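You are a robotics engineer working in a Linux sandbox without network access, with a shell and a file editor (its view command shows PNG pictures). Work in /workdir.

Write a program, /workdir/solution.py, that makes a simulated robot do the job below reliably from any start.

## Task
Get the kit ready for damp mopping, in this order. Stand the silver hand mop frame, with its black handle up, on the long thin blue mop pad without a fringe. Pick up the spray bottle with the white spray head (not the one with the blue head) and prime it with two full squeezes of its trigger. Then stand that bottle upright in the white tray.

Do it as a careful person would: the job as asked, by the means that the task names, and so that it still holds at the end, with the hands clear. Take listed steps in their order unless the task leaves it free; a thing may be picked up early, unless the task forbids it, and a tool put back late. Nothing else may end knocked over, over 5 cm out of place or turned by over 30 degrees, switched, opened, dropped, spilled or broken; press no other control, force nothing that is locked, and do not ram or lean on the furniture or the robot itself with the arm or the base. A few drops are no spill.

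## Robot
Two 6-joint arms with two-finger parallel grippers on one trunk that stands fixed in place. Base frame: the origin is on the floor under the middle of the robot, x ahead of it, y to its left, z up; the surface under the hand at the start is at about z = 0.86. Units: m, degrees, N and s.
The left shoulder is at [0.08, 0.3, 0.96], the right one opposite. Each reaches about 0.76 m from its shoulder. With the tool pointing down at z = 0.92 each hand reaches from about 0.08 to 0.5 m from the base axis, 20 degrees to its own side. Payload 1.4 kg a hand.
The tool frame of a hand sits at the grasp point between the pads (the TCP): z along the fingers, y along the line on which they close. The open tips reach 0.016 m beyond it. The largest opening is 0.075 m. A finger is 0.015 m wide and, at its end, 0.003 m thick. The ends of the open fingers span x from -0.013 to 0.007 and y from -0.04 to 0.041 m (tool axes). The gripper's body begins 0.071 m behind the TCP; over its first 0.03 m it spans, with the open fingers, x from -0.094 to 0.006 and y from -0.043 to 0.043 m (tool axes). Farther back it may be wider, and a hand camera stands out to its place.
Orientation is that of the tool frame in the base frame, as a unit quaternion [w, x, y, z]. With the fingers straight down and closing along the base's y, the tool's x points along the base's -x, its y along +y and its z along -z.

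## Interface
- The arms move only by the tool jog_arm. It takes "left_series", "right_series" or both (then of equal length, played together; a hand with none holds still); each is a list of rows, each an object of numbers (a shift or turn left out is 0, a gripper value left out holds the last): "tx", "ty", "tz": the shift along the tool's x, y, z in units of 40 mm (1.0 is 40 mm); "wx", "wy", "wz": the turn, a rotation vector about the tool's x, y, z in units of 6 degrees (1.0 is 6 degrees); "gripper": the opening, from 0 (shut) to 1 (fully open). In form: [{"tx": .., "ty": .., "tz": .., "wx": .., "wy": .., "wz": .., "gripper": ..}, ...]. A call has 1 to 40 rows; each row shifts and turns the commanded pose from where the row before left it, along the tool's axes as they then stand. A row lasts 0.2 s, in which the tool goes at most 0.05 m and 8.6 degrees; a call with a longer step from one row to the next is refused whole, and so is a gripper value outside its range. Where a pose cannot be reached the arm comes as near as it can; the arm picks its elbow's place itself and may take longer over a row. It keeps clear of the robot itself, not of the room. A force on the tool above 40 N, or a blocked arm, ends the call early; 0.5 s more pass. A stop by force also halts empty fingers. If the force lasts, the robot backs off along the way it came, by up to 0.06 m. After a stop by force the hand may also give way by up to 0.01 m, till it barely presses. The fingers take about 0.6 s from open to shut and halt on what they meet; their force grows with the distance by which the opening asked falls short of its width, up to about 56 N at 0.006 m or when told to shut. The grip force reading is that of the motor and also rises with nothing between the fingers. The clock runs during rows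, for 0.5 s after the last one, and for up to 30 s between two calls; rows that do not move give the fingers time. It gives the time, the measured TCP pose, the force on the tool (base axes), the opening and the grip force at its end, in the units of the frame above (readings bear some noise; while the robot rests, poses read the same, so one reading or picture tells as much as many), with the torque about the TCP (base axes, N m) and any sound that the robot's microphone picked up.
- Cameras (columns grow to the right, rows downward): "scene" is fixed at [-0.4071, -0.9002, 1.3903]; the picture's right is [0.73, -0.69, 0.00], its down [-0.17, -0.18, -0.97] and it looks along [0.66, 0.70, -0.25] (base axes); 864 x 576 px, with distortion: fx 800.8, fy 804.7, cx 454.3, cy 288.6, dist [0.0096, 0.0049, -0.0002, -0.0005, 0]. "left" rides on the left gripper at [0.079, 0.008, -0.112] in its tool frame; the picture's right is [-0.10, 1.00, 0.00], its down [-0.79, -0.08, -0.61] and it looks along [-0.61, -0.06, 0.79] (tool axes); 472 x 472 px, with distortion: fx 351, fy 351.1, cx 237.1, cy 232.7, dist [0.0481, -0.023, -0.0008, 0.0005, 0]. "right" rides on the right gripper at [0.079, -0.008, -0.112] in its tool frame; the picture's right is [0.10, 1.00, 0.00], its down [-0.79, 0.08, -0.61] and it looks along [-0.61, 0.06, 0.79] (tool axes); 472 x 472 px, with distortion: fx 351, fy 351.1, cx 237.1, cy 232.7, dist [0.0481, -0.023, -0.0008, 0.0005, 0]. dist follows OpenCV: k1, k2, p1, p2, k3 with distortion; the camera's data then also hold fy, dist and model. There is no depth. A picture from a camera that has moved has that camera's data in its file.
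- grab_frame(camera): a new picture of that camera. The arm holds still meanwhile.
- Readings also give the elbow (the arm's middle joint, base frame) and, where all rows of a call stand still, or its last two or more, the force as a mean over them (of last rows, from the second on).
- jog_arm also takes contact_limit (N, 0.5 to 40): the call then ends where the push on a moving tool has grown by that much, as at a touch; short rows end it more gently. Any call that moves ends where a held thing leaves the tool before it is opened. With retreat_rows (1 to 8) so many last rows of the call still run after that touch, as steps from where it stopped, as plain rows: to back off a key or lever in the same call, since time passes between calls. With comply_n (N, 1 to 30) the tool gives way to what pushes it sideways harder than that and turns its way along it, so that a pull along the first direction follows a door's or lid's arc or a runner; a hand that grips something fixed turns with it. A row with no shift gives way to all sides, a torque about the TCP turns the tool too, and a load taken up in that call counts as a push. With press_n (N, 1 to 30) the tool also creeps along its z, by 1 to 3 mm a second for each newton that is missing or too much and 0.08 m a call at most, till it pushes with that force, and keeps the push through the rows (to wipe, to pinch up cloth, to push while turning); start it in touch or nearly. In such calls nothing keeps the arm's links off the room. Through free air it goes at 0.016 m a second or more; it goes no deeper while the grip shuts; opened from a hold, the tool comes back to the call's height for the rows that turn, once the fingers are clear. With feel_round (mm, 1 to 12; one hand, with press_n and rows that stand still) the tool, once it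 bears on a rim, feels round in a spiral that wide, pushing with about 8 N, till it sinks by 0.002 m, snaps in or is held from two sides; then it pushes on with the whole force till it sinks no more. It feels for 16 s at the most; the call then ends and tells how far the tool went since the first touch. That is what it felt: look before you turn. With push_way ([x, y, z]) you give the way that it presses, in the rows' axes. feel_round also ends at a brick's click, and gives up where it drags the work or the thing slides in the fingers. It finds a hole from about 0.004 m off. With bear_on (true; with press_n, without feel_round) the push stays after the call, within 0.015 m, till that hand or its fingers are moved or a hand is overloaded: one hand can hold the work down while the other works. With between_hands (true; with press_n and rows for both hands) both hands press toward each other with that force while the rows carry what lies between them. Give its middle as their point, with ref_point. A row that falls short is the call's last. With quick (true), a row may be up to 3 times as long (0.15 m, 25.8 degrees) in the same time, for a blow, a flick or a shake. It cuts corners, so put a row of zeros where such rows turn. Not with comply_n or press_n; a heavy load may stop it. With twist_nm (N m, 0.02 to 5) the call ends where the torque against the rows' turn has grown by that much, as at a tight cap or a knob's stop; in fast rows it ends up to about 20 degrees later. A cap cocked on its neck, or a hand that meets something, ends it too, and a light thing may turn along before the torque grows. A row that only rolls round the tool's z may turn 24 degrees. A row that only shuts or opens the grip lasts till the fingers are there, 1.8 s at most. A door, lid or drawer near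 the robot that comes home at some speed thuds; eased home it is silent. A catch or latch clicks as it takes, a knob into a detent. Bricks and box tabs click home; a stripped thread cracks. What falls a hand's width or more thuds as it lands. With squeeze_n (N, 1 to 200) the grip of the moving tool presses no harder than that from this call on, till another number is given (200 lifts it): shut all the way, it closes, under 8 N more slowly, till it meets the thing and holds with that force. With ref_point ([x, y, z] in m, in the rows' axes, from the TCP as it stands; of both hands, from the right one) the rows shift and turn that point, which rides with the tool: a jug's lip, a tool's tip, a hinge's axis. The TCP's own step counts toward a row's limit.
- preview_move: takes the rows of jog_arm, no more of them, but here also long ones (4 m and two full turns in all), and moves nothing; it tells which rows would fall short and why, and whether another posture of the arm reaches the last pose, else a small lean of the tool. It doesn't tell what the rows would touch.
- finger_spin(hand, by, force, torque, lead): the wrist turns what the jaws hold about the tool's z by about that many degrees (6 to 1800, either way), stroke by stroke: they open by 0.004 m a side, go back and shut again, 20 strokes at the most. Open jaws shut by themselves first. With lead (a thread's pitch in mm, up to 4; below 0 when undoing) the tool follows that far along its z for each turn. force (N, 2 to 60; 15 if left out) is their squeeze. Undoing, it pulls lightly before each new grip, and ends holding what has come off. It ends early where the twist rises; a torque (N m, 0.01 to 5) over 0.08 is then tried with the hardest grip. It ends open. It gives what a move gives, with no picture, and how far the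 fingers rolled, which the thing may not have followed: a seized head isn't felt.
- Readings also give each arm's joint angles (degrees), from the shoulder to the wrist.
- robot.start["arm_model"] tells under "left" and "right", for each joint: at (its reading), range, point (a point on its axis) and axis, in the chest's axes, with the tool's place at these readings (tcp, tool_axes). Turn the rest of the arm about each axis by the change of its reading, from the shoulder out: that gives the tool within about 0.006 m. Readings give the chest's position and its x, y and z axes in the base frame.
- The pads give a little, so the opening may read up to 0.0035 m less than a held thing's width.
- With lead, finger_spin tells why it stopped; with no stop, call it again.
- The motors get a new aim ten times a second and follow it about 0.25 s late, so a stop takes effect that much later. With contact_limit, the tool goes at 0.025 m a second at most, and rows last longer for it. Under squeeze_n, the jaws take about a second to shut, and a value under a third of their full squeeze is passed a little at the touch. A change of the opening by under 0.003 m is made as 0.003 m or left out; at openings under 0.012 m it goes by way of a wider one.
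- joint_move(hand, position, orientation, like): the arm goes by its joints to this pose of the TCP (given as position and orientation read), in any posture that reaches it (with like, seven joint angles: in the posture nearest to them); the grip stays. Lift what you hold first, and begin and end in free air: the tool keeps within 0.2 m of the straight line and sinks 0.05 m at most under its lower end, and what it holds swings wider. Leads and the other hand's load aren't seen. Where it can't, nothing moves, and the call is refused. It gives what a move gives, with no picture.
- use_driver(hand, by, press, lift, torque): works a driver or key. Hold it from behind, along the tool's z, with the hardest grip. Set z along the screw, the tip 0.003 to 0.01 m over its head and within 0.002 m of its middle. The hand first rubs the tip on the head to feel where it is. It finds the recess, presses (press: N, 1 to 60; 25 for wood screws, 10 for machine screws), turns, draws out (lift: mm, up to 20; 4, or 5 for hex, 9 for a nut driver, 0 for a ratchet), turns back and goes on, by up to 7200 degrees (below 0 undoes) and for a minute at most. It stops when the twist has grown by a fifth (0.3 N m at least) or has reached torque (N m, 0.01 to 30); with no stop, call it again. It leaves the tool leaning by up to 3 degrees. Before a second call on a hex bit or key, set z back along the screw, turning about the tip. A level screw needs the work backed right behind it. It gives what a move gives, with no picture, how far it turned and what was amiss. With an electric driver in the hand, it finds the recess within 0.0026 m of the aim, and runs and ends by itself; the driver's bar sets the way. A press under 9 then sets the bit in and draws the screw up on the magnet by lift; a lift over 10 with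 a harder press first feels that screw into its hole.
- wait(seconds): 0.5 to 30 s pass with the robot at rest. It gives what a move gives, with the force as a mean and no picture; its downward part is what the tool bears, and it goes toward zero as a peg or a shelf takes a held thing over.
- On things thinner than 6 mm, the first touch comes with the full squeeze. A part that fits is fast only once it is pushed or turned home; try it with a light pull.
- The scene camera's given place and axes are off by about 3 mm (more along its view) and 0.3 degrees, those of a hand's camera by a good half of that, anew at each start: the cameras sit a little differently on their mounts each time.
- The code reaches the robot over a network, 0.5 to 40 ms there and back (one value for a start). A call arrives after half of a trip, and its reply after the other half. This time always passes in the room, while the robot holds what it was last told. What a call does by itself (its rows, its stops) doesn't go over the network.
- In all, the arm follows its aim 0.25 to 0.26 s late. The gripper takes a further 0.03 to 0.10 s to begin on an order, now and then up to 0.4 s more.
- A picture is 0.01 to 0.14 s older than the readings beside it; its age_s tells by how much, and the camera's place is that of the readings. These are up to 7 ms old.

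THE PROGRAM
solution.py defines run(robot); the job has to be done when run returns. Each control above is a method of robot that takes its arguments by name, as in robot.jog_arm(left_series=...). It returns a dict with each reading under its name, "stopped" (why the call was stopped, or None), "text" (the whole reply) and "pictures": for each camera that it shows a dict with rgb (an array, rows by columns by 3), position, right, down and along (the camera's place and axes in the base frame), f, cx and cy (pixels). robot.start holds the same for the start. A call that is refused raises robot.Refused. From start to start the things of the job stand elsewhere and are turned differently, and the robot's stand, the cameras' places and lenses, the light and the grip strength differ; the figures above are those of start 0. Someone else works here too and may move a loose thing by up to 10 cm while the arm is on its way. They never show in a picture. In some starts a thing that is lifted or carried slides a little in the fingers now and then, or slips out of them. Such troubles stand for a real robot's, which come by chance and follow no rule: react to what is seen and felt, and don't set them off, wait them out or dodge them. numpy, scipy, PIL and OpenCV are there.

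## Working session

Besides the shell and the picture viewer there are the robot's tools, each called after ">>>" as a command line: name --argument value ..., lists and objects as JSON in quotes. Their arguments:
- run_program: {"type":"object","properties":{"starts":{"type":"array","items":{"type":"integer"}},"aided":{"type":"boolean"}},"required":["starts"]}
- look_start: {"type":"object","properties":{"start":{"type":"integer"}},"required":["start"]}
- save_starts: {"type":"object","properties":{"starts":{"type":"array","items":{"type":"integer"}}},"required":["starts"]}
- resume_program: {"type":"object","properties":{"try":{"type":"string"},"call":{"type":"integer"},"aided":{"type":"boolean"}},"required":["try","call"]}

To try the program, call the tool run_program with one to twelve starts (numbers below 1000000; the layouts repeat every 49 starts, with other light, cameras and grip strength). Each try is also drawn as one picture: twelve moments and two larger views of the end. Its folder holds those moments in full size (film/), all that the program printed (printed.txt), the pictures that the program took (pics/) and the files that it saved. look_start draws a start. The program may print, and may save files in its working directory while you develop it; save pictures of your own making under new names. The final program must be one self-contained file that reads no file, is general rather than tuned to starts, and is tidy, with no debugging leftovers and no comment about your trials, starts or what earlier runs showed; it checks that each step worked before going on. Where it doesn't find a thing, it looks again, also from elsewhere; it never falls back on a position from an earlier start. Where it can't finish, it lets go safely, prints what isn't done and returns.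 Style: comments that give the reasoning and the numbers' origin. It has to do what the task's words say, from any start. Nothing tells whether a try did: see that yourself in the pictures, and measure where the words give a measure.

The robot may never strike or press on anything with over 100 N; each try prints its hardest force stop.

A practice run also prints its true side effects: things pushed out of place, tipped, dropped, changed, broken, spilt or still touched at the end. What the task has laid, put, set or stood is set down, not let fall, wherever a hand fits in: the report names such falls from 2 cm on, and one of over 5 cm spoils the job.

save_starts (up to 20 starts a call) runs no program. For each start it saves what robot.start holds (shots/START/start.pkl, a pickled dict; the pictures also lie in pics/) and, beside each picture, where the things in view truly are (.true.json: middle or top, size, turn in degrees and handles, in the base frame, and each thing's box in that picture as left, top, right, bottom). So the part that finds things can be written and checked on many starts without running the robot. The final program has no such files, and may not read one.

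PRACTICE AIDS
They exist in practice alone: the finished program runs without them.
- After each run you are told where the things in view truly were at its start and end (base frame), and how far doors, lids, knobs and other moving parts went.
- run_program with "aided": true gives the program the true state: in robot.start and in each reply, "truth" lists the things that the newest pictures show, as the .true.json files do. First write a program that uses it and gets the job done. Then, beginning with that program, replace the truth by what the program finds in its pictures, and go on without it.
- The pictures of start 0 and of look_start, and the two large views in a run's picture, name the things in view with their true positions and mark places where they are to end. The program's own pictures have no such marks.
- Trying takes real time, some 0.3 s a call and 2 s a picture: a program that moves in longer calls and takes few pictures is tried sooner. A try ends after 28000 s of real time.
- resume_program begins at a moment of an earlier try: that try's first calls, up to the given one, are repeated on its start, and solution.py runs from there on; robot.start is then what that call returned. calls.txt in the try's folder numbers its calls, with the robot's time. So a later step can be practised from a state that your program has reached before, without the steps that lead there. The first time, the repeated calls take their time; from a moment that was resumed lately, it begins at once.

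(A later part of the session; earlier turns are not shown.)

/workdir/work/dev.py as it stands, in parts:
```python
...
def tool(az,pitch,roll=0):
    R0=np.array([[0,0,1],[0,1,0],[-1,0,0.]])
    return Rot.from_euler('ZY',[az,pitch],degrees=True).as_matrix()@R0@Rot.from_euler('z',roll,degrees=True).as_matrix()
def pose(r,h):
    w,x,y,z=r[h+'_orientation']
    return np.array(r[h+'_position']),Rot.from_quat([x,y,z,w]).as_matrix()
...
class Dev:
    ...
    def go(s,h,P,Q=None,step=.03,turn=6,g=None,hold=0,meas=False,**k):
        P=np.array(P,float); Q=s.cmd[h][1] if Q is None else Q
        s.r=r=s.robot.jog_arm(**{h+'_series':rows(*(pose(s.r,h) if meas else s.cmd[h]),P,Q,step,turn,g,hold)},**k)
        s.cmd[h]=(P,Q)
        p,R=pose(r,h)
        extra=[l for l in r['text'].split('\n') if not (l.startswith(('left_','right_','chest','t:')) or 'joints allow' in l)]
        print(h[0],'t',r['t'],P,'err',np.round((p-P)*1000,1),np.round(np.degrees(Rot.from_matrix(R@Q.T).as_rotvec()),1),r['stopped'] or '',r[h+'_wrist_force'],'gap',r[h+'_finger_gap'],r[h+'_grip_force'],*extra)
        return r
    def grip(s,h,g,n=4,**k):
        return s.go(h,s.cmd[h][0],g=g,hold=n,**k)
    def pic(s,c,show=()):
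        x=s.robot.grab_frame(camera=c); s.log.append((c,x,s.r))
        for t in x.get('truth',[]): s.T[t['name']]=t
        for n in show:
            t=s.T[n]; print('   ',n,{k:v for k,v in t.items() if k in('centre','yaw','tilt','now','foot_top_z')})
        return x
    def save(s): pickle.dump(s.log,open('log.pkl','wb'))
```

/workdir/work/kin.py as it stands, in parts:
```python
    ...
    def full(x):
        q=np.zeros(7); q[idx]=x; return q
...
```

>>> run_program --starts '[25]' --aided true

```text
start 25: the program ran to its end; ended at 59 s after 65 calls; force stops 0; side effects: spray disinfectant is still touched; spray disinfectant/cap is still touched; spray disinfectant was dragged, not carried; picture: runs/005_start25/film.png
truly, at the start (base frame, m): hand mop frame middle [0.44, -0.26, 0.902], turned -90.0 degrees; damp mop pad middle [0.6, -0.26, 0.865], its own corners [[0.539, -0.061, 0.865], [0.526, -0.454, 0.865], [0.661, -0.459, 0.865], [0.674, -0.066, 0.865]], 100% lying open; disinfectant spray bottle middle [0.55, 0.06, 0.975], turned -90.0 degrees; trigger middle [0.55, 0.097, 1.094], turned to -0.0 degrees (shut 0.0, open 20.0); soaking tray middle [0.476, 0.389, 0.895], turned -167.0 degrees; high absorbency mop pad middle [0.75, 0.32, 0.871], its own corners [[0.673, 0.517, 0.871], [0.687, 0.118, 0.871], [0.827, 0.123, 0.871], [0.813, 0.522, 0.871]], 100% lying open; glove drawer middle [0.54, -0.507, 0.719], slid to 0.0 (shut 0.0, open 0.4); spray head middle [0.55, 0.071, 1.011], turned -90.0 degrees
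truly, at the end (base frame, m): hand mop frame middle [0.443, -0.26, 0.902], turned -89.0 degrees; damp mop pad middle [0.6, -0.26, 0.865], its own corners [[0.539, -0.061, 0.865], [0.526, -0.454, 0.865], [0.661, -0.459, 0.865], [0.674, -0.066, 0.865]], 100% lying open; disinfectant spray bottle middle [0.475, 0.052, 0.977], turned -168.0 degrees; trigger middle [0.515, 0.065, 1.095], turned to -0.0 degrees (shut 0.0, open 20.0); soaking tray middle [0.476, 0.389, 0.895], turned -167.0 degrees; spray head middle [0.487, 0.056, 1.012], turned -168.0 degrees; high absorbency mop pad middle [0.75, 0.32, 0.871], its own corners [[0.673, 0.517, 0.871], [0.687, 0.118, 0.871], [0.827, 0.123, 0.871], [0.813, 0.522, 0.871]], 100% lying open
truly, parts that move: trigger turns from 0 (shut) to 20 (open) degrees: -0 at the start, -0 to -0 on the way, -0 at the end; glove drawer slides from 0 (shut) to 400 (open) mm: 0 at the start, 0 to 0 on the way, 0 at the end
902], 'yaw': -89.0, 'tilt': 0, 'foot_top_z': [0.86, 0.945]}
r t 32.2 [ 0.6   -0.26   0.935] err [ 39.2 -66.8  35.6] [ 0.1 -8.1  0.3]  [-1.6, 0.2, 2.3] gap 0.0 46.4
    hand mop frame {'centre': [0.443, -0.26, 0.902], 'yaw': -89.0, 'tilt': 0, 'foot_top_z': [0.86, 0.945]}
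r t 34.5 [ 0.6   -0.26   0.935] err [ 39.4 -67.2  32.3] [-0.1 -7.9  0.2]  [-3.9, -1.3, -0.7] gap 0.0749 0.1
    hand mop frame {'centre': [0.443, -0.26, 0.902], 'yaw': -89.0, 'tilt': 0, 'foot_top_z': [0.86, 0.945]}
r t 35.9 [ 0.55 -0.26  1.03] err [ 30.7 -67.7  15.2] [-0.1 -7.1 -0. ]  [1.4, -1.1, -0.9] gap 0.0749 0.0
r t 39.4 [ 0.3  -0.35  1.1 ] err [ 25.1 -68.  -11.7] [-0.9 -7.7  0.2]  [1.7, -0.7, 1.8] gap 0.0749 0.1
l t 42.4 [0.43 0.06 1.06] err [-2.3 -1.   3.7] [-0.6 -0.3 -0.2]  [0.2, 0.5, 2.8] gap 0.0749 0.1
l t 43.5 [0.49 0.06 1.05] err [-2.5  0.   6. ] [-0.6 -0.3  0.2]  [-4.1, 2.6, 1.7] gap 0.0749 0.1
l t 45.0 [0.55  0.06  1.045] err [-2.4  3.   3.4] [-0.5 -0.5  0.3]  [-4.4, 2.5, 0.1] gap 0.0749 0.1
l t 46.8 [0.55  0.06  1.045] err [-1.3  2.6  3. ] [ 0.2 -0.3  0. ]  [-3.1, 2.4, 0.9] gap 0.0507 58.9
    disinfectant spray bottle {'centre': [0.55, 0.06, 0.975], 'yaw': -90.0, 'tilt': 0, 'foot_top_z': [0.86, 1.09]}
    trigger {'centre': [0.55, 0.097, 1.094], 'now': -0.0}
l t 49.1 [0.55 0.06 1.09] err [ -0.7   2.2 -22.3] [ 2.   2.7 -0.1]  [-0.3, -0.8, -2.4] gap 0.0374 57.6
    disinfectant spray bottle {'centre': [0.55, 0.059, 0.975], 'yaw': -90.0, 'tilt': 0, 'foot_top_z': [0.86, 1.09]}
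    trigger {'centre': [0.55, 0.097, 1.094], 'now': -0.0}
l t 53.8 [0.48 0.06 1.09] err [  2.6   2.2 -14.3] [0.7 0.8 1.5]  [-2.0, 0.9, -4.0] gap 0.0328 57.1
    disinfectant spray bottle {'centre': [0.476, 0.052, 0.977], 'yaw': -168.0, 'tilt': 3, 'foot_top_z': [0.859, 1.095]}
    trigger {'centre': [0.515, 0.065, 1.095], 'now': -0.0}
r t 57.8 [ 0.48 -0.09  1.12] err [ 10.2 -73.8   8.9] [-1.7 -6.7 -3.4]  [-7.9, 4.1, -4.0] gap 0.0749 0.1 right hand out of reach, approached as far as the arm can: row 17 (row 17: joint 4 at its end (1 is at the shoulder); short by 0.009 m and 3.0 degrees)
r t 59.3 [0.49 0.   1.12] err [ 10.5 -84.    9.8] [-0.3 -6.8 -5. ]  [-5.5, 0.5, -1.9] gap 0.0749 0.2 right hand out of reach, approached as far as the arm can: row 4 (row 4: joint 4 at its end (1 is at the shoulder); short by 0.01 m and 2.0 degrees)
    disinfectant spray bottle {'centre': [0.475, 0.052, 0.977], 'yaw': -168.0, 'tilt': 3, 'foot_top_z': [0.859, 1.095]}
    trigger {'centre': [0.515, 0.065, 1.095], 'now': -0.0}
```

```bash
cd /workdir; head -36 runs/005_start25/printed.txt | cut -c1-260
```

```text
l t 0.9 [0.496 0.301 0.919] err [-1.6 -0.5 -0.3] [-0.1 -0.2  0. ]  [2.0, -0.2, -0.2] gap 0.0749 0.1
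l t 2.5 [0.496 0.301 1.014] err [ 0.7  1.  -2.8] [-0.1  0.4  0.1]  [8.0, -0.1, 4.4] gap 0.0749 0.1
r t 3.4 [ 0.331 -0.532  0.921] err [-1.9  0.9 -6.2] [ 0.6  0.8 -0. ]  [-0.8, 0.3, -3.0] gap 0.0749 0.1
r t 4.9 [ 0.331 -0.532  1.016] err [ 0.1  0.  -6.1] [ 0.4  1.  -0. ]  [1.6, -0.5, -0.1] gap 0.0749 0.0
l t 7.0 [0.3  0.35 1.1 ] err [3.  1.4 0.4] [ 0.1 -0.4  0.4]  [2.8, -0.2, 2.7] gap 0.0749 0.1
l t 7.8 [0.3  0.35 1.1 ] err [2.6 1.3 0.4] [ 0.1 -0.3  0.4]  [2.7, -0.1, 0.6] gap 0.0749 0.0
l t 8.5 [0.3  0.35 1.1 ] err [2.6 1.3 0.3] [ 0.1 -0.3  0.4]  [2.3, 0.0, 1.5] gap 0.0749 0.1
l t 9.2 [0.3  0.35 1.1 ] err [2.6 1.4 0.3] [ 0.1 -0.3  0.4]  [1.7, -0.7, 1.2] gap 0.0749 0.0
l t 9.9 [0.3   0.35  1.103] err [ 0.   0.7 -3.4] [0.  0.3 0.4]  [-0.2, -1.0, -2.7] gap 0.0749 0.1
l t 10.7 [0.3   0.35  1.106] err [-0.4  0.3 -3. ] [ 0.1 -0.   0.5]  [-0.9, -1.7, -2.8] gap 0.0749 0.1
l t 11.4 [0.3   0.35  1.109] err [-1.4  0.2 -2.4] [ 0.1 -0.3  0.4]  [-1.1, -2.9, -4.6] gap 0.0749 0.0
l t 12.1 [0.3   0.35  1.112] err [-1.6  0.4 -1.4] [ 0.1 -0.3  0.4]  [-2.2, -3.0, -3.6] gap 0.0749 0.1
l t 12.8 [0.3   0.35  1.115] err [-1.9  0.2 -2.4] [ 0.1 -0.3  0.4]  [-2.0, -1.7, -3.2] gap 0.0749 0.1
l t 13.5 [0.3   0.353 1.115] err [-1.5  0.1 -1.4] [ 0.1 -0.3  0.4]  [-1.6, -1.1, -3.4] gap 0.0749 0.1
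l t 14.3 [0.3   0.356 1.115] err [-1.1  0.1 -1.7] [ 0.1 -0.3  0.4]  [-0.9, -2.3, -3.5] gap 0.0749 0.1
l t 15.0 [0.3   0.359 1.115] err [-1.2  0.  -2. ] [ 0.1 -0.3  0.4]  [-2.5, -1.6, -3.0] gap 0.0749 0.1
l t 15.7 [0.3   0.362 1.115] err [-0.8  0.1 -1.9] [ 0.1 -0.3  0.4]  [-0.9, -2.0, -2.7] gap 0.0749 0.1
l t 16.4 [0.3   0.365 1.115] err [-0.5  0.1 -2.1] [ 0.1 -0.3  0.4]  [-2.0, -2.2, -3.1] gap 0.0749 0.0
r t 18.4 [ 0.25 -0.3   1.08] err [ 26.  -66.6 -21.7] [-0.  -7.7  0.2]  [1.2, -1.4, 1.3] gap 0.0749 0.1 right hand out of reach, approached as far as the arm can: row 7 (row 7: joint 4 at its end (1 is at the shoulder); short by 0.018 m and 2.0 degrees)
r t 22.1 [ 0.4  -0.26  1.03] err [ 28.8 -67.3  -1.5] [ 0.2 -6.9 -0.1]  [-0.3, -0.6, 0.9] gap 0.0749 0.0
r t 23.2 [ 0.42 -0.26  0.97] err [ 38.8 -66.7   7.7] [ 0.  -7.8 -0.2]  [1.2, -0.5, 3.0] gap 0.0749 0.0
r t 24.4 [ 0.44  -0.26   0.932] err [ 51.6 -66.2  25.7] [ -0.3 -11.2  -0.2]  [-0.6, 0.2, 5.9] gap 0.0749 0.0
r t 26.5 [ 0.44  -0.26   0.932] err [ 46.1 -66.4  12.7] [-0.3 -8.7 -0.1]  [0.9, 0.3, 1.9] gap 0.0 46.0
    hand mop frame {'centre': [0.443, -0.26, 0.902], 'yaw': -89.0, 'tilt': 0, 'foot_top_z': [0.86, 0.945]}
r t 27.9 [ 0.44 -0.26  0.98] err [ 35.9 -66.6  -1.7] [-0.4 -6.7  0.1]  [2.8, 0.3, -1.9] gap 0.0 45.9
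    hand mop frame {'centre': [0.443, -0.26, 0.902], 'yaw': -89.0, 'tilt': 0, 'foot_top_z': [0.86, 0.945]}
r t 30.0 [ 0.6  -0.26  0.98] err [ 31.6 -67.3  29.5] [ 0.1 -7.9  0.3]  [-10.6, -0.2, -4.2] gap 0.0 46.9
    hand mop frame {'centre': [0.443, -0.26, 0.902], 'yaw': -89.0, 'tilt': 0, 'foot_top_z': [0.86, 0.945]}
r t 31.2 [ 0.6   -0.26   0.955] err [ 36.8 -66.2  34.2] [ 0.1 -8.1  0.3]  [-0.5, 0.4, 2.0] gap 0.0 46.4
    hand mop frame {'centre': [0.443, -0.26, 0.902], 'yaw': -89.0, 'tilt': 0, 'foot_top_z': [0.86, 0.945]}
r t 32.2 [ 0.6   -0.26   0.935] err [ 39.2 -66.8  35.6] [ 0.1 -8.1  0.3]  [-1.6, 0.2, 2.3] gap 0.0 46.4
    hand mop frame {'centre': [0.443, -0.26, 0.902], 'yaw': -89.0, 'tilt': 0, 'foot_top_z': [0.86, 0.945]}
r t 34.5 [ 0.6   -0.26   0.935] err [ 39.4 -67.2  32.3] [-0.1 -7.9  0.2]  [-3.9, -1.3, -0.7] gap 0.0749 0.1
    hand mop frame {'centre': [0.443, -0.26, 0.902], 'yaw': -89.0, 'tilt': 0, 'foot_top_z': [0.86, 0.945]}
r t 35.9 [ 0.55 -0.26  1.03] err [ 30.7 -67.7  15.2] [-0.1 -7.1 -0. ]  [1.4, -1.1, -0.9] gap 0.0749 0.0
r t 39.4 [ 0.3  -0.35  1.1 ] err [ 25.1 -68.  -11.7] [-0.9 -7.7  0.2]  [1.7, -0.7, 1.8] gap 0.0749 0.1
```

```bash
cd /workdir; ls runs/005_start25/pics/*.png | tr '\n' ' '; python3 - <<'E'
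import glob
from PIL import Image
d='runs/005_start25/pics/'
L=sorted(glob.glob(d+'*left.png')); R=sorted(glob.glob(d+'*right.png')); S=sorted(glob.glob(d+'*scene.png'))
M=Image.new('RGB',(1888,1416))
for k,f in enumerate(L[3:7]+R[1:5]): M.paste(Image.open(f),(k%4*472,k//4*472))
M.paste(Image.open(S[-2]).crop((380,130,780,330)).resize((944,472),Image.BICUBIC),(0,944))
M.paste(Image.open(S[-1]).crop((300,130,700,330)).resize((944,472),Image.BICUBIC),(944,944))
M.save('work/m1.png')
E
```

```text
runs/005_start25/pics/000_left.png runs/005_start25/pics/000_right.png runs/005_start25/pics/000_scene.png runs/005_start25/pics/023_right.png runs/005_start25/pics/025_right.png runs/005_start25/pics/027_right.png runs/005_start25/pics/030_right.png runs/005_start25/pics/032_scene.png runs/005_start25/pics/034_scene.png runs/005_start25/pics/035_right.png runs/005_start25/pics/037_scene.png runs/005_start25/pics/038_right.png runs/005_start25/pics/040_scene.png runs/005_start25/pics/041_right.png runs/005_start25/pics/043_scene.png runs/005_start25/pics/045_scene.png runs/005_start25/pics/047_right.png runs/005_start25/pics/051_left.png runs/005_start25/pics/053_left.png runs/005_start25/pics/055_left.png runs/005_start25/pics/057_left.png runs/005_start25/pics/058_scene.png runs/005_start25/pics/060_left.png runs/005_start25/pics/061_scene.png runs/005_start25/pics/063_left.png runs/005_start25/pics/064_scene.png runs/005_start25/pics/066_right.png runs/005_start25/pics/069_right.png runs/005_start25/pics/070_left.png runs/005_start25/pics/071_scene.png 
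```

View /workdir/work/m1.png

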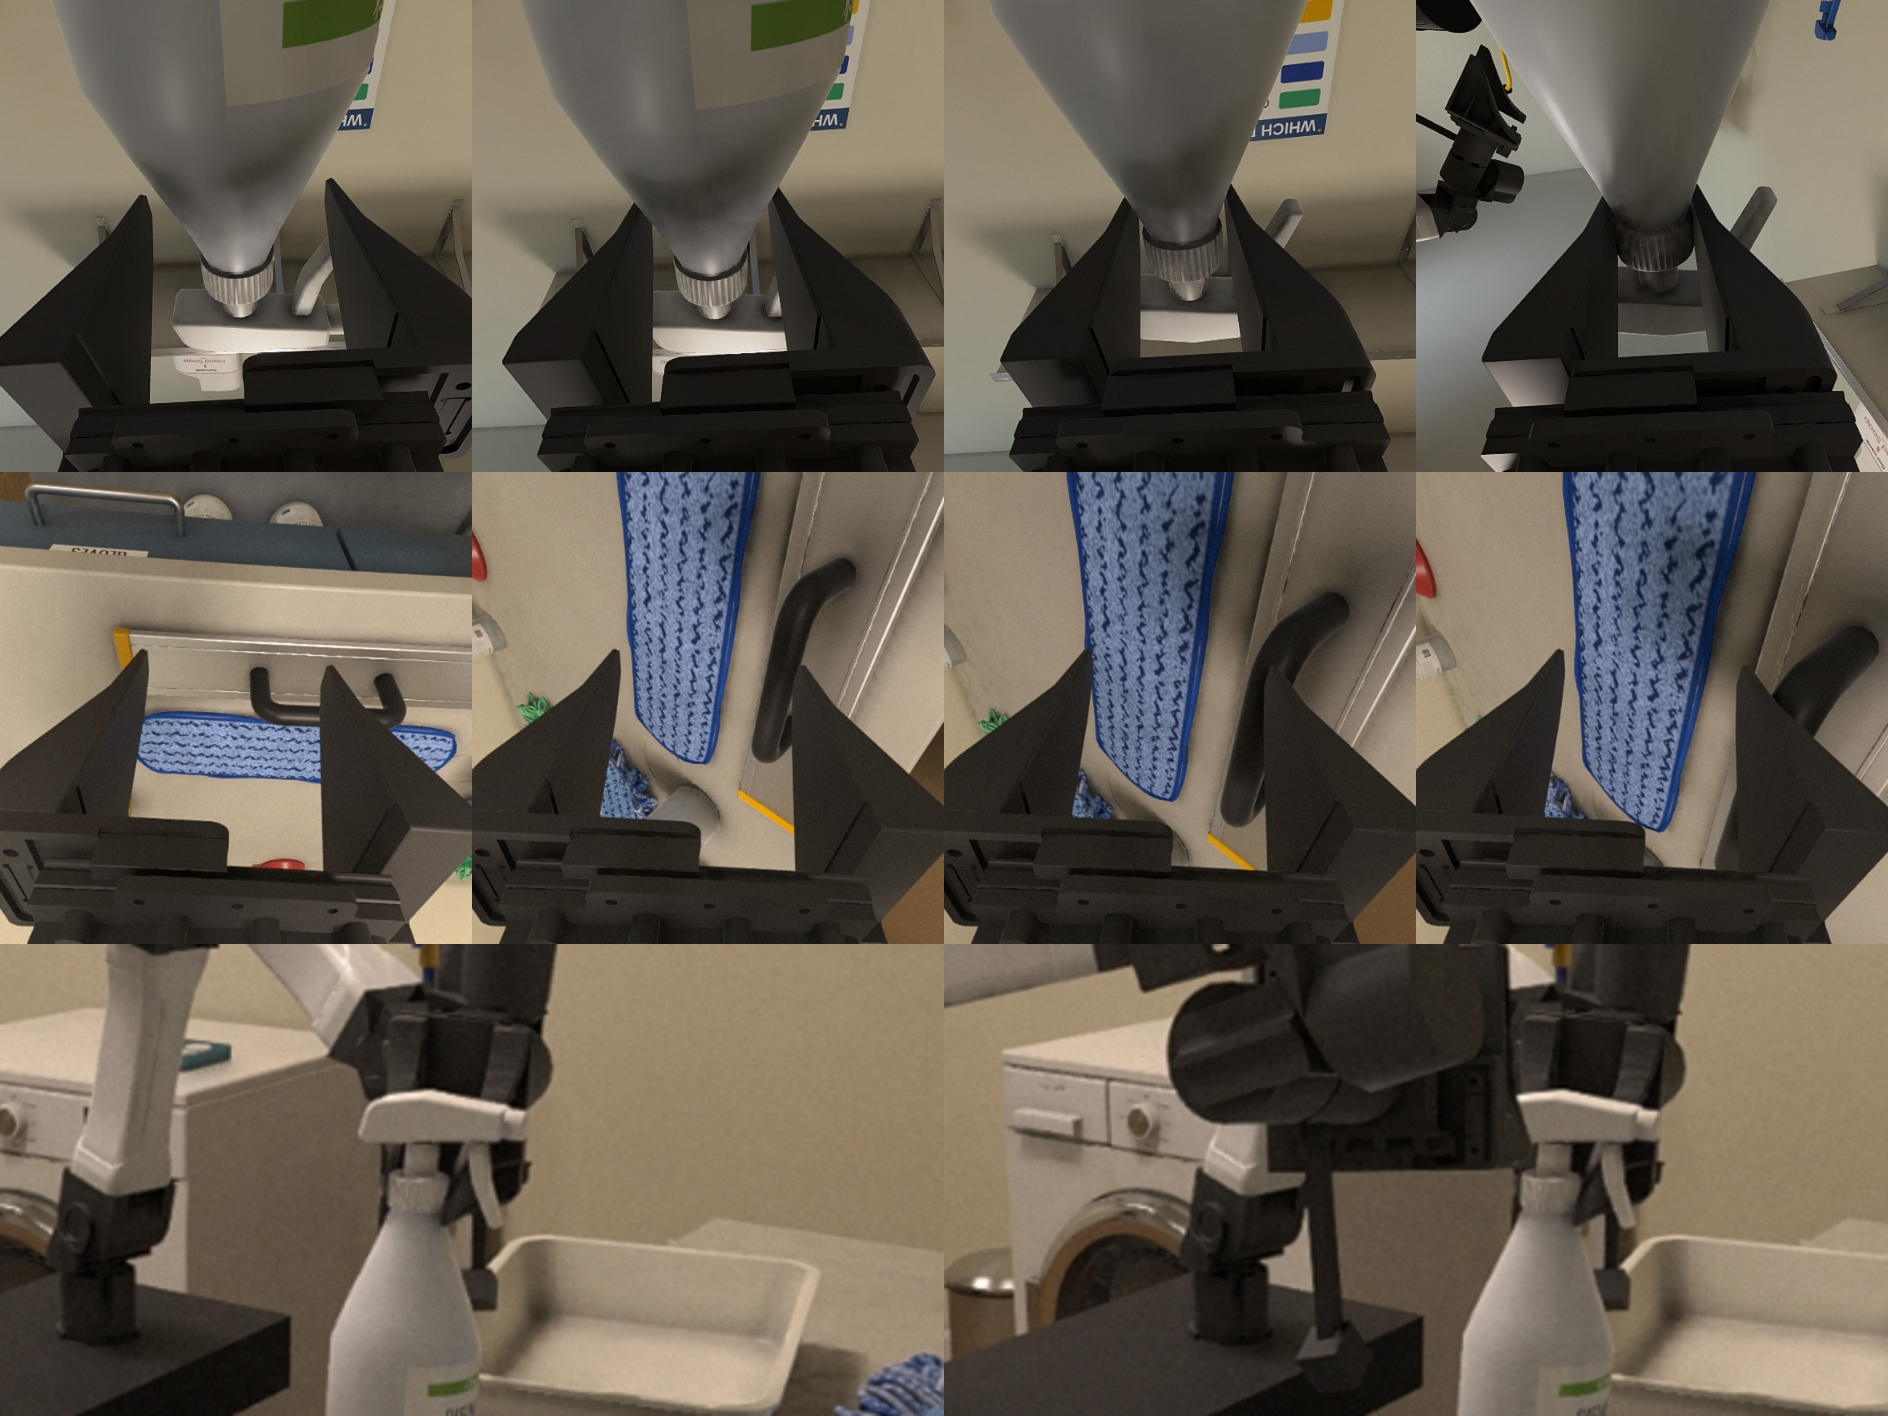

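```bash
cd /workdir; cat >> work/dev.py <<'E'

SIDE={'left':1,'right':-1}
LO=np.array([-140,-88,2,-88,-88,-118.]); HI=np.array([140,118,175,88,88,118.])
def Rz(a): return Rot.from_euler('z',a,degrees=True).as_matrix()
def Ry(a): return Rot.from_euler('y',a,degrees=True).as_matrix()
R0=np.array([[0,0,1],[0,1,0],[-1,0,0.]])
def fk(h,q):
    az,sh,el,wp,wy,ro=q
    a,b,c=np.radians([sh,sh+el-13.77,sh+el+wp])
    r=.02+.264*np.sin(a)+.2522*np.sin(b)+.074*np.sin(c); z=.96+.264*np.cos(a)+.2522*np.cos(b)+.074*np.cos(c)
    R=Rz(az)@Ry(sh+el+wp-90)@Rz(wy)@R0@Rz(ro)
    return np.array([.06,.3*SIDE[h],0])+Rz(az)@[r,0,z]+R@[.0445,0,.166],R
def ik(h,P,R):
    W=np.asarray(P)-R@[.0445,0,.166]-[.06,.3*SIDE[h],.96]
    az=np.degrees(np.arctan2(W[1],W[0]))
    pitch,wy,ro=Rot.from_matrix(Rz(-az)@R@R0.T).as_euler('YZX',degrees=True)
    r=np.hypot(W[0],W[1])-.02-.074*np.cos(np.radians(pitch)); z=W[2]+.074*np.sin(np.radians(pitch))
    c=(r*r+z*z-.264**2-.2522**2)/(2*.264*.2522)
    if abs(c)>1: return np.full(6,np.nan)
    bend=np.arccos(c); sh=np.degrees(np.arctan2(r,z)-np.arctan2(.2522*np.sin(bend),.264+.2522*np.cos(bend)))
    el=np.degrees(bend)+13.77
    return np.array([az,sh,el,pitch+90-sh-el,wy,ro])
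def margin(h,P,R):
    q=ik(h,P,R)
    return -99 if np.isnan(q[0]) else min(np.min(q-LO),np.min(HI-q),(q[2]-13.77)/3)
def path_rows(poses,g=None,hold=0):
    out=[]
    for (p,R),(P,Q) in zip(poses,poses[1:]):
        d=dict(zip(['tx','ty','tz','wx','wy','wz'],map(float,[*(R.T@(P-p)/.04),*(np.degrees(Rot.from_matrix(R.T@Q).as_rotvec())/6)])))
        if g is not None: d['gripper']=g
        out.append(d)
    return out+[{'tx':0.0}]*hold
def travel(s,h,P,Q,step=.035,turn=7):
    q0=ik(h,*s.cmd[h]); q1=ik(h,P,Q)
    assert margin(h,P,Q)>0,(h,P,q1)
    for n in range(1,41):
        poses=[fk(h,q0+(q1-q0)*k/n) for k in range(n+1)]
        if all(np.linalg.norm(b[0]-a[0])<step and np.degrees(Rot.from_matrix(a[1].T@b[1]).magnitude())<turn for a,b in zip(poses,poses[1:])): break
    s.r=r=s.robot.jog_arm(**{h+'_series':path_rows(poses)}); P=np.array(P,float); s.cmd[h]=(P,Q)
    p,R=pose(r,h)
    extra=[l for l in r['text'].split('\n') if not (l.startswith(('left_','right_','chest','t:')) or 'joints allow' in l)]
    print(h[0],'T',r['t'],P,'err',np.round((p-P)*1000,1),np.round(np.degrees(Rot.from_matrix(R@Q.T).as_rotvec()),1),r['stopped'] or '',r[h+'_wrist_force'],*extra)
Dev.travel=travel
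E
python3 - <<'E'
import sys; sys.path.insert(0,'work')
from dev import *
import kin
for h,P,a,p,r in [('left',[.55,.06,1.07],0,0,0),('right',[.5,0,1.13],80,10,20),('right',[.6,-.3,.95],0,60,-90)]:
    q=ik(h,P,tool(a,p,r)); print(q,kin.ik(h,np.array(P),tool(a,p,r))[0],fk(h,q)[0])
print('frame place')
for x in (.35,.45,.55,.6,.65,.7,.75):
    for z in (.94,.99):
        print(x,z,[ (p,round(margin('right',[x,-.41,z],tool(0,p,-90))),round(margin('right',[x,-.16,z],tool(0,p,-90)))) for p in (40,45,50,55,60,70,80)])
print('head from behind')
for x in (.45,.55,.6,.7):
    for y in (-.24,-.14,-.04,.06,.16,.26):
        print(x,y,[(p,max([a for a in range(0,121,5) if min(margin('right',np.array([x,y,z])-tool(a,p)[:,2]*b,tool(a,p)) for z,b in ((1.124,0),(1.124,.08),(1.17,0)))>4],default=None)) for p in (0,10,20,30)])
E
```

```text
[-36.529  16.925 109.728 -36.652  36.529   0.   ] [ 36.542  16.921   0.    109.869 -36.791 126.546  -0.002] [0.55 0.06 1.07]
[18.543 24.868 72.961 12.427 59.896  2.294] [18.506 24.793  0.    73.16  12.328 30.076  2.265] [0.5  0.   1.13]
[  5.562  34.833  73.207  42.077  -2.778 -85.18 ] [  5.516  34.799   0.     73.205  42.116  92.759 -85.219] [ 0.6  -0.3   0.95]
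frame place
0.35 0.94 [(40, 14, 34), (45, 13, 39), (50, 13, 39), (55, 13, 38), (60, 13, 37), (70, 13, 34), (80, 14, 30)]
0.35 0.99 [(40, 14, 39), (45, 13, 38), (50, 13, 36), (55, 13, 35), (60, 13, 33), (70, 13, 29), (80, 14, 19)]
0.45 0.94 [(40, 19, 38), (45, 18, 36), (50, 18, 34), (55, 18, 32), (60, 18, 31), (70, 18, 27), (80, 18, 22)]
0.45 0.99 [(40, 19, 35), (45, 18, 33), (50, 18, 31), (55, 18, 29), (60, 18, 27), (70, 18, 23), (80, 18, 13)]
0.55 0.94 [(40, 21, 30), (45, 21, 29), (50, 21, 26), (55, 20, 24), (60, 20, 22), (70, 20, 15), (80, 14, 3)]
0.55 0.99 [(40, 21, 28), (45, 21, 26), (50, 21, 24), (55, 20, 21), (60, 20, 18), (70, 16, 10), (80, 0, -99)]
0.6 0.94 [(40, 22, 26), (45, 22, 24), (50, 21, 21), (55, 21, 18), (60, 20, 15), (70, 13, -99), (80, -99, -99)]
0.6 0.99 [(40, 22, 24), (45, 22, 21), (50, 21, 18), (55, 20, 15), (60, 16, 10), (70, 5, -99), (80, -99, -99)]
0.65 0.94 [(40, 23, 20), (45, 22, 18), (50, 19, 14), (55, 16, 10), (60, 12, -99), (70, -99, -99), (80, -99, -99)]
0.65 0.99 [(40, 22, 18), (45, 19, 14), (50, 16, 9), (55, 12, -99), (60, 4, -99), (70, -99, -99), (80, -99, -99)]
0.7 0.94 [(40, 18, 12), (45, 15, 7), (50, 10, -99), (55, -99, -99), (60, -99, -99), (70, -99, -99), (80, -99, -99)]
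0.7 0.99 [(40, 15, 8), (45, 11, -99), (50, -99, -99), (55, -99, -99), (60, -99, -99), (70, -99, -99), (80, -99, -99)]
0.75 0.94 [(40, 7, -99), (45, -99, -99), (50, -99, -99), (55, -99, -99), (60, -99, -99), (70, -99, -99), (80, -99, -99)]
0.75 0.99 [(40, -99, -99), (45, -99, -99), (50, -99, -99), (55, -99, -99), (60, -99, -99), (70, -99, -99), (80, -99, -99)]
head from behind
0.45 -0.24 [(0, 50), (10, 60), (20, 55), (30, 55)]
0.45 -0.14 [(0, 70), (10, 75), (20, 75), (30, 70)]
0.45 -0.04 [(0, 85), (10, 90), (20, 85), (30, 80)]
0.45 0.06 [(0, 95), (10, 100), (20, 90), (30, 70)]
0.45 0.16 [(0, 105), (10, 90), (20, 70), (30, None)]
0.45 0.26 [(0, 80), (10, None), (20, None), (30, None)]
0.55 -0.24 [(0, 60), (10, 65), (20, 60), (30, 50)]
0.55 -0.14 [(0, 70), (10, 75), (20, 65), (30, 50)]
0.55 -0.04 [(0, 85), (10, 80), (20, 70), (30, 40)]
0.55 0.06 [(0, 90), (10, 75), (20, 55), (30, None)]
0.55 0.16 [(0, 75), (10, None), (20, None), (30, None)]
0.55 0.26 [(0, None), (10, None), (20, None), (30, None)]
0.6 -0.24 [(0, 60), (10, 60), (20, 50), (30, 25)]
0.6 -0.14 [(0, 70), (10, 70), (20, 55), (30, None)]
0.6 -0.04 [(0, 85), (10, 70), (20, 50), (30, None)]
0.6 0.06 [(0, 75), (10, 55), (20, None), (30, None)]
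0.6 0.16 [(0, None), (10, None), (20, None), (30, None)]
0.6 0.26 [(0, None), (10, None), (20, None), (30, None)]
0.7 -0.24 [(0, 50), (10, 30), (20, None), (30, None)]
0.7 -0.14 [(0, 50), (10, 30), (20, None), (30, None)]
0.7 -0.04 [(0, 40), (10, None), (20, None), (30, None)]
0.7 0.06 [(0, None), (10, None), (20, None), (30, None)]
0.7 0.16 [(0, None), (10, None), (20, None), (30, None)]
0.7 0.26 [(0, None), (10, None), (20, None), (30, None)]
```

```bash
cd /workdir; cat >> work/dev.py <<'E'
def settle(s,h,P,Q=None,n=3,tol=.0015):
    P=np.array(P,float)
    for i in range(n):
        p,R=pose(s.r,h); e=P-p
        if np.linalg.norm(e)<tol: break
        s.go(h,s.cmd[h][0]+.8*e)
Dev.settle=settle
E
cat > solution.py <<'E'
import sys; sys.path.insert(0,'/workdir/work')
from dev import *
def run(robot):
    d=Dev(robot); T=d.T
    for h,s in(('left',1),('right',-1)):
        p,R=d.cmd[h]; d.go(h,p+[-.0,0,.035]); d.go(h,p+[-.0,0,.13],tool(0,65))
    d.travel('left',[.3,.38,1.1],tool(0,60))
    F=np.array(T['hand mop frame']['handles'][0]); yaw=(T['hand mop frame']['yaw'])%180-90
    Pd=np.array(T['damp mop pad']['centre'])
    pitch=50; Q=tool(yaw,pitch,-90); z=Q[:,2]; M=['hand mop frame']
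    d.travel('right',F-.1*z,Q); d.pic('right')
    d.go('right',F-.04*z); d.pic('right')
    d.go('right',F+[0,0,.003],step=.015); d.settle('right',F+[0,0,.003]); d.pic('right')
    d.grip('right',0); d.pic('scene',M)
    d.go('right',F+[0,0,.05],step=.015); d.pic('scene',M); d.pic('right')
    d.go('right',[Pd[0],Pd[1],.98],tool(-2,pitch,-90),step=.02); d.pic('scene',M); d.pic('right')
    d.go('right',[Pd[0],Pd[1],.96],step=.01); d.pic('scene',M); d.pic('right')
    d.go('right',[Pd[0],Pd[1],.935],step=.01); d.pic('scene',M)
    d.grip('right',1); d.pic('scene',M)
    d.go('right',d.cmd['right'][0]-.1*z); d.pic('right')
    B=np.array(T['disinfectant spray bottle']['centre']); B[2]=.86+.2215
    S=['disinfectant spray bottle','trigger']
    Q=tool(55,0); z=Q[:,2]
    d.travel('right',B-.2*z+[0,0,.05],Q)
    d.go('right',B-.1*z,g=.7); d.pic('right')
    d.go('right',B-.05*z); d.settle('right',B-.05*z); d.pic('right')
    d.go('right',d.cmd['right'][0]+.047*z,step=.012); d.settle('right',B-.003*z); d.pic('right')
    d.grip('right',0); d.pic('right'); d.pic('scene',S)
    d.go('right',d.cmd['right'][0]+[0,0,.06],step=.012); d.pic('right'); d.pic('scene',S)
    St=np.array([.47,-.02,B[2]])
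    d.go('right',St+[0,0,.05],tool(-20,0),step=.015,turn=4); d.pic('right'); d.pic('scene',S)
    d.go('right',St+[0,0,.02],step=.01); d.pic('scene',S)
    d.go('right',St+[0,0,-.002],step=.01); d.pic('scene',S)
    d.grip('right',.7); d.pic('scene',S)
    d.go('right',St-.08*tool(-20,0)[:,2]);d.pic('right')
    d.travel('right',[.35,-.25,1.13],tool(40,10),)
    B=np.array(T['disinfectant spray bottle']['centre']); B[2]=.86+.264; az=T['disinfectant spray bottle']['yaw']+180
    Q=tool(az-10,10); z=Q[:,2]
    d.travel('left',B-.13*z,Q); d.pic('left')
    d.go('left',B-.07*z); d.settle('left',B-.07*z); d.pic('left')
    d.go('left',d.cmd['left'][0]+.07*z,step=.012); d.settle('left',B); d.pic('left')
    d.grip('left',0); d.pic('left'); d.pic('scene',S)
    d.go('left',d.cmd['left'][0]+[0,0,.06],step=.012); d.pic('left'); d.pic('scene',S)
    d.go('left',d.cmd['left'][0],tool(-15,10),step=.012); d.pic('left'); d.pic('scene',S)
    t=T['disinfectant spray bottle']; az=t['yaw']+180; tr=np.array(T['trigger']['pivot']); n=tool(az,0)[:,2]
    C=tr-.016*n+[0,0,-.034]
    Q=tool(az+90,0); z=Q[:,2]
    d.travel('right',C-.12*z,Q); d.grip('right',1,n=1); d.pic('right')
    d.go('right',C-.05*z); d.settle('right',C-.05*z); d.pic('right')
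    d.go('right',d.cmd['right'][0]+.05*z,step=.012); d.settle('right',C); d.pic('right'); d.pic('left'); d.pic('scene',S)
    for g in (.8,.7,.6,.5,0,.8,1):
        d.grip('right',g,n=2); print(d.r['left_wrist_force']); d.pic('right',S)
    d.save()
E
```

```text
(no output)
```

>>> run_program --starts '[25]' --aided true

```text
start 25: the program crashed; ended at 69 s after 78 calls; force stops 0; side effects: spray disinfectant tipped; picture: runs/006_start25/film.png
truly, at the start (base frame, m): hand mop frame middle [0.44, -0.26, 0.902], turned -90.0 degrees; damp mop pad middle [0.6, -0.26, 0.865], its own corners [[0.539, -0.061, 0.865], [0.526, -0.454, 0.865], [0.661, -0.459, 0.865], [0.674, -0.066, 0.865]], 100% lying open; disinfectant spray bottle middle [0.55, 0.06, 0.975], turned -90.0 degrees; trigger middle [0.55, 0.097, 1.094], turned to -0.0 degrees (shut 0.0, open 20.0); soaking tray middle [0.476, 0.389, 0.895], turned -167.0 degrees; high absorbency mop pad middle [0.75, 0.32, 0.871], its own corners [[0.673, 0.517, 0.871], [0.687, 0.118, 0.871], [0.827, 0.123, 0.871], [0.813, 0.522, 0.871]], 100% lying open; glove drawer middle [0.54, -0.507, 0.719], slid to 0.0 (shut 0.0, open 0.4); spray head middle [0.55, 0.071, 1.011], turned -90.0 degrees
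truly, at the end (base frame, m): hand mop frame middle [0.595, -0.26, 0.912], turned -93.0 degrees; damp mop pad middle [0.616, -0.267, 0.865], its own corners [[0.56, -0.067, 0.865], [0.538, -0.46, 0.865], [0.673, -0.468, 0.865], [0.695, -0.074, 0.865]], 100% lying open; disinfectant spray bottle middle [0.423, -0.219, 0.901], turned 8.0 degrees; trigger middle [0.428, -0.339, 0.936], turned to -0.0 degrees (shut 0.0, open 20.0); soaking tray middle [0.476, 0.389, 0.895], turned -167.0 degrees; spray head middle [0.424, -0.255, 0.911], turned 8.0 degrees
truly, parts that move: trigger turns from 0 (shut) to 20 (open) degrees: -0 at the start, -0 to -0 on the way, -0 at the end; glove drawer slides from 0 (shut) to 400 (open) mm: 0 at the start, 0 to 0 on the way, 0 at the end; brush drawer slides from 0 (shut) to 400 (open) mm: 0 at the start, 0 to 0 on the way, 0 at the end
1.094], 'now': -0.0}
r t 49.9 [0.395 0.007 1.081] err [ 1.7  0.1 -4. ] [-0.4  0.2  0.2]  [1.1, 2.7, 1.1] gap 0.0523 0.0
r T 53.7 [ 0.35 -0.25  1.13] err [ 2.2 -1.6  2.9] [-0.2 -0.4 -0.3]  [2.4, 1.3, 0.7] heard: thud
l T 58.0 [ 0.339 -0.043  1.147] err [-1.9  2.3 -2.2] [ 0.7  0.6 -0.5]  [-0.6, 6.7, -3.9]
l t 59.1 [ 0.398 -0.04   1.136] err [0.  1.9 3.6] [-0.5 -0.3  0.3]  [-0.2, -2.4, 2.0] gap 0.0749 0.0
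l t 59.9 [ 0.398 -0.041  1.133] err [0.1 2.5 5.7] [-0.7 -0.4  0.3]  [-0.4, 0.3, 0.8] gap 0.0749 0.0
l t 60.6 [ 0.398 -0.042  1.131] err [-0.8  2.5  5.5] [-0.6 -0.4  0.2]  [-0.8, -1.0, 3.1] gap 0.0749 0.2
l t 62.3 [ 0.467 -0.038  1.119] err [-3.   2.7  0.2] [-0.   0.1  0.3]  [-5.0, 5.7, -2.2] gap 0.0749 0.0
l t 63.0 [ 0.469 -0.039  1.123] err [-2.3  1.9  2.6] [-0.7 -0.4  0.3]  [-2.0, 2.9, -2.1] gap 0.0749 0.0
l t 63.8 [ 0.469 -0.038  1.122] err [-2.3  1.2  3.8] [-0.6 -0.4  0.4]  [-1.8, 2.7, -1.0] gap 0.0749 0.0
l t 64.5 [ 0.469 -0.037  1.12 ] err [-1.6  1.   5. ] [-0.8 -0.4  0.2]  [-1.5, 0.9, 0.6] gap 0.0749 0.1
l t 66.4 [ 0.469 -0.037  1.12 ] err [-1.6  0.6  4.6] [-0.6 -0.3  0.1]  [-0.8, 0.0, 0.3] gap 0.0 40.6
    disinfectant spray bottle {'centre': [0.423, -0.219, 0.901], 'yaw': 8.0, 'tilt': 90, 'foot_top_z': [0.847, 0.954]}
    trigger {'centre': [0.428, -0.339, 0.936], 'now': -0.0}
l t 68.2 [ 0.469 -0.037  1.18 ] err [-0.8  1.4  2.7] [-0.7 -0.3  0.2]  [-3.8, 5.9, -3.7] gap 0.0 40.9
    disinfectant spray bottle {'centre': [0.423, -0.219, 0.901], 'yaw': 8.0, 'tilt': 90, 'foot_top_z': [0.847, 0.954]}
    trigger {'centre': [0.428, -0.339, 0.936], 'now': -0.0}
l t 69.4 [ 0.469 -0.037  1.18 ] err [ 1.1 -2.2 -2.2] [-0.   0.3  0.4]  [0.1, -1.0, 0.2] gap 0.0 40.5
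    disinfectant spray bottle {'centre': [0.423, -0.219, 0.901], 'yaw': 8.0, 'tilt': 90, 'foot_top_z': [0.847, 0.954]}
    trigger {'centre': [0.428, -0.339, 0.936], 'now': -0.0}
Traceback (most recent call last):
  File "solution.py", line 48, in run
    d.travel('right',C-.12*z,Q); d.grip('right',1,n=1); d.pic('right')
    ~~~~~~~~^^^^^^^^^^^^^^^^^^^
  File "/workdir/work/dev.py", line 76, in travel
    assert margin(h,P,Q)>0,(h,P,q1)
           ^^^^^^^^^^^^^^^
AssertionError: ('right', array([ 0.432, -0.24 ,  0.895]), array([  32.742,   68.515,   62.944, -221.459,  -65.258,  180.   ]))
```

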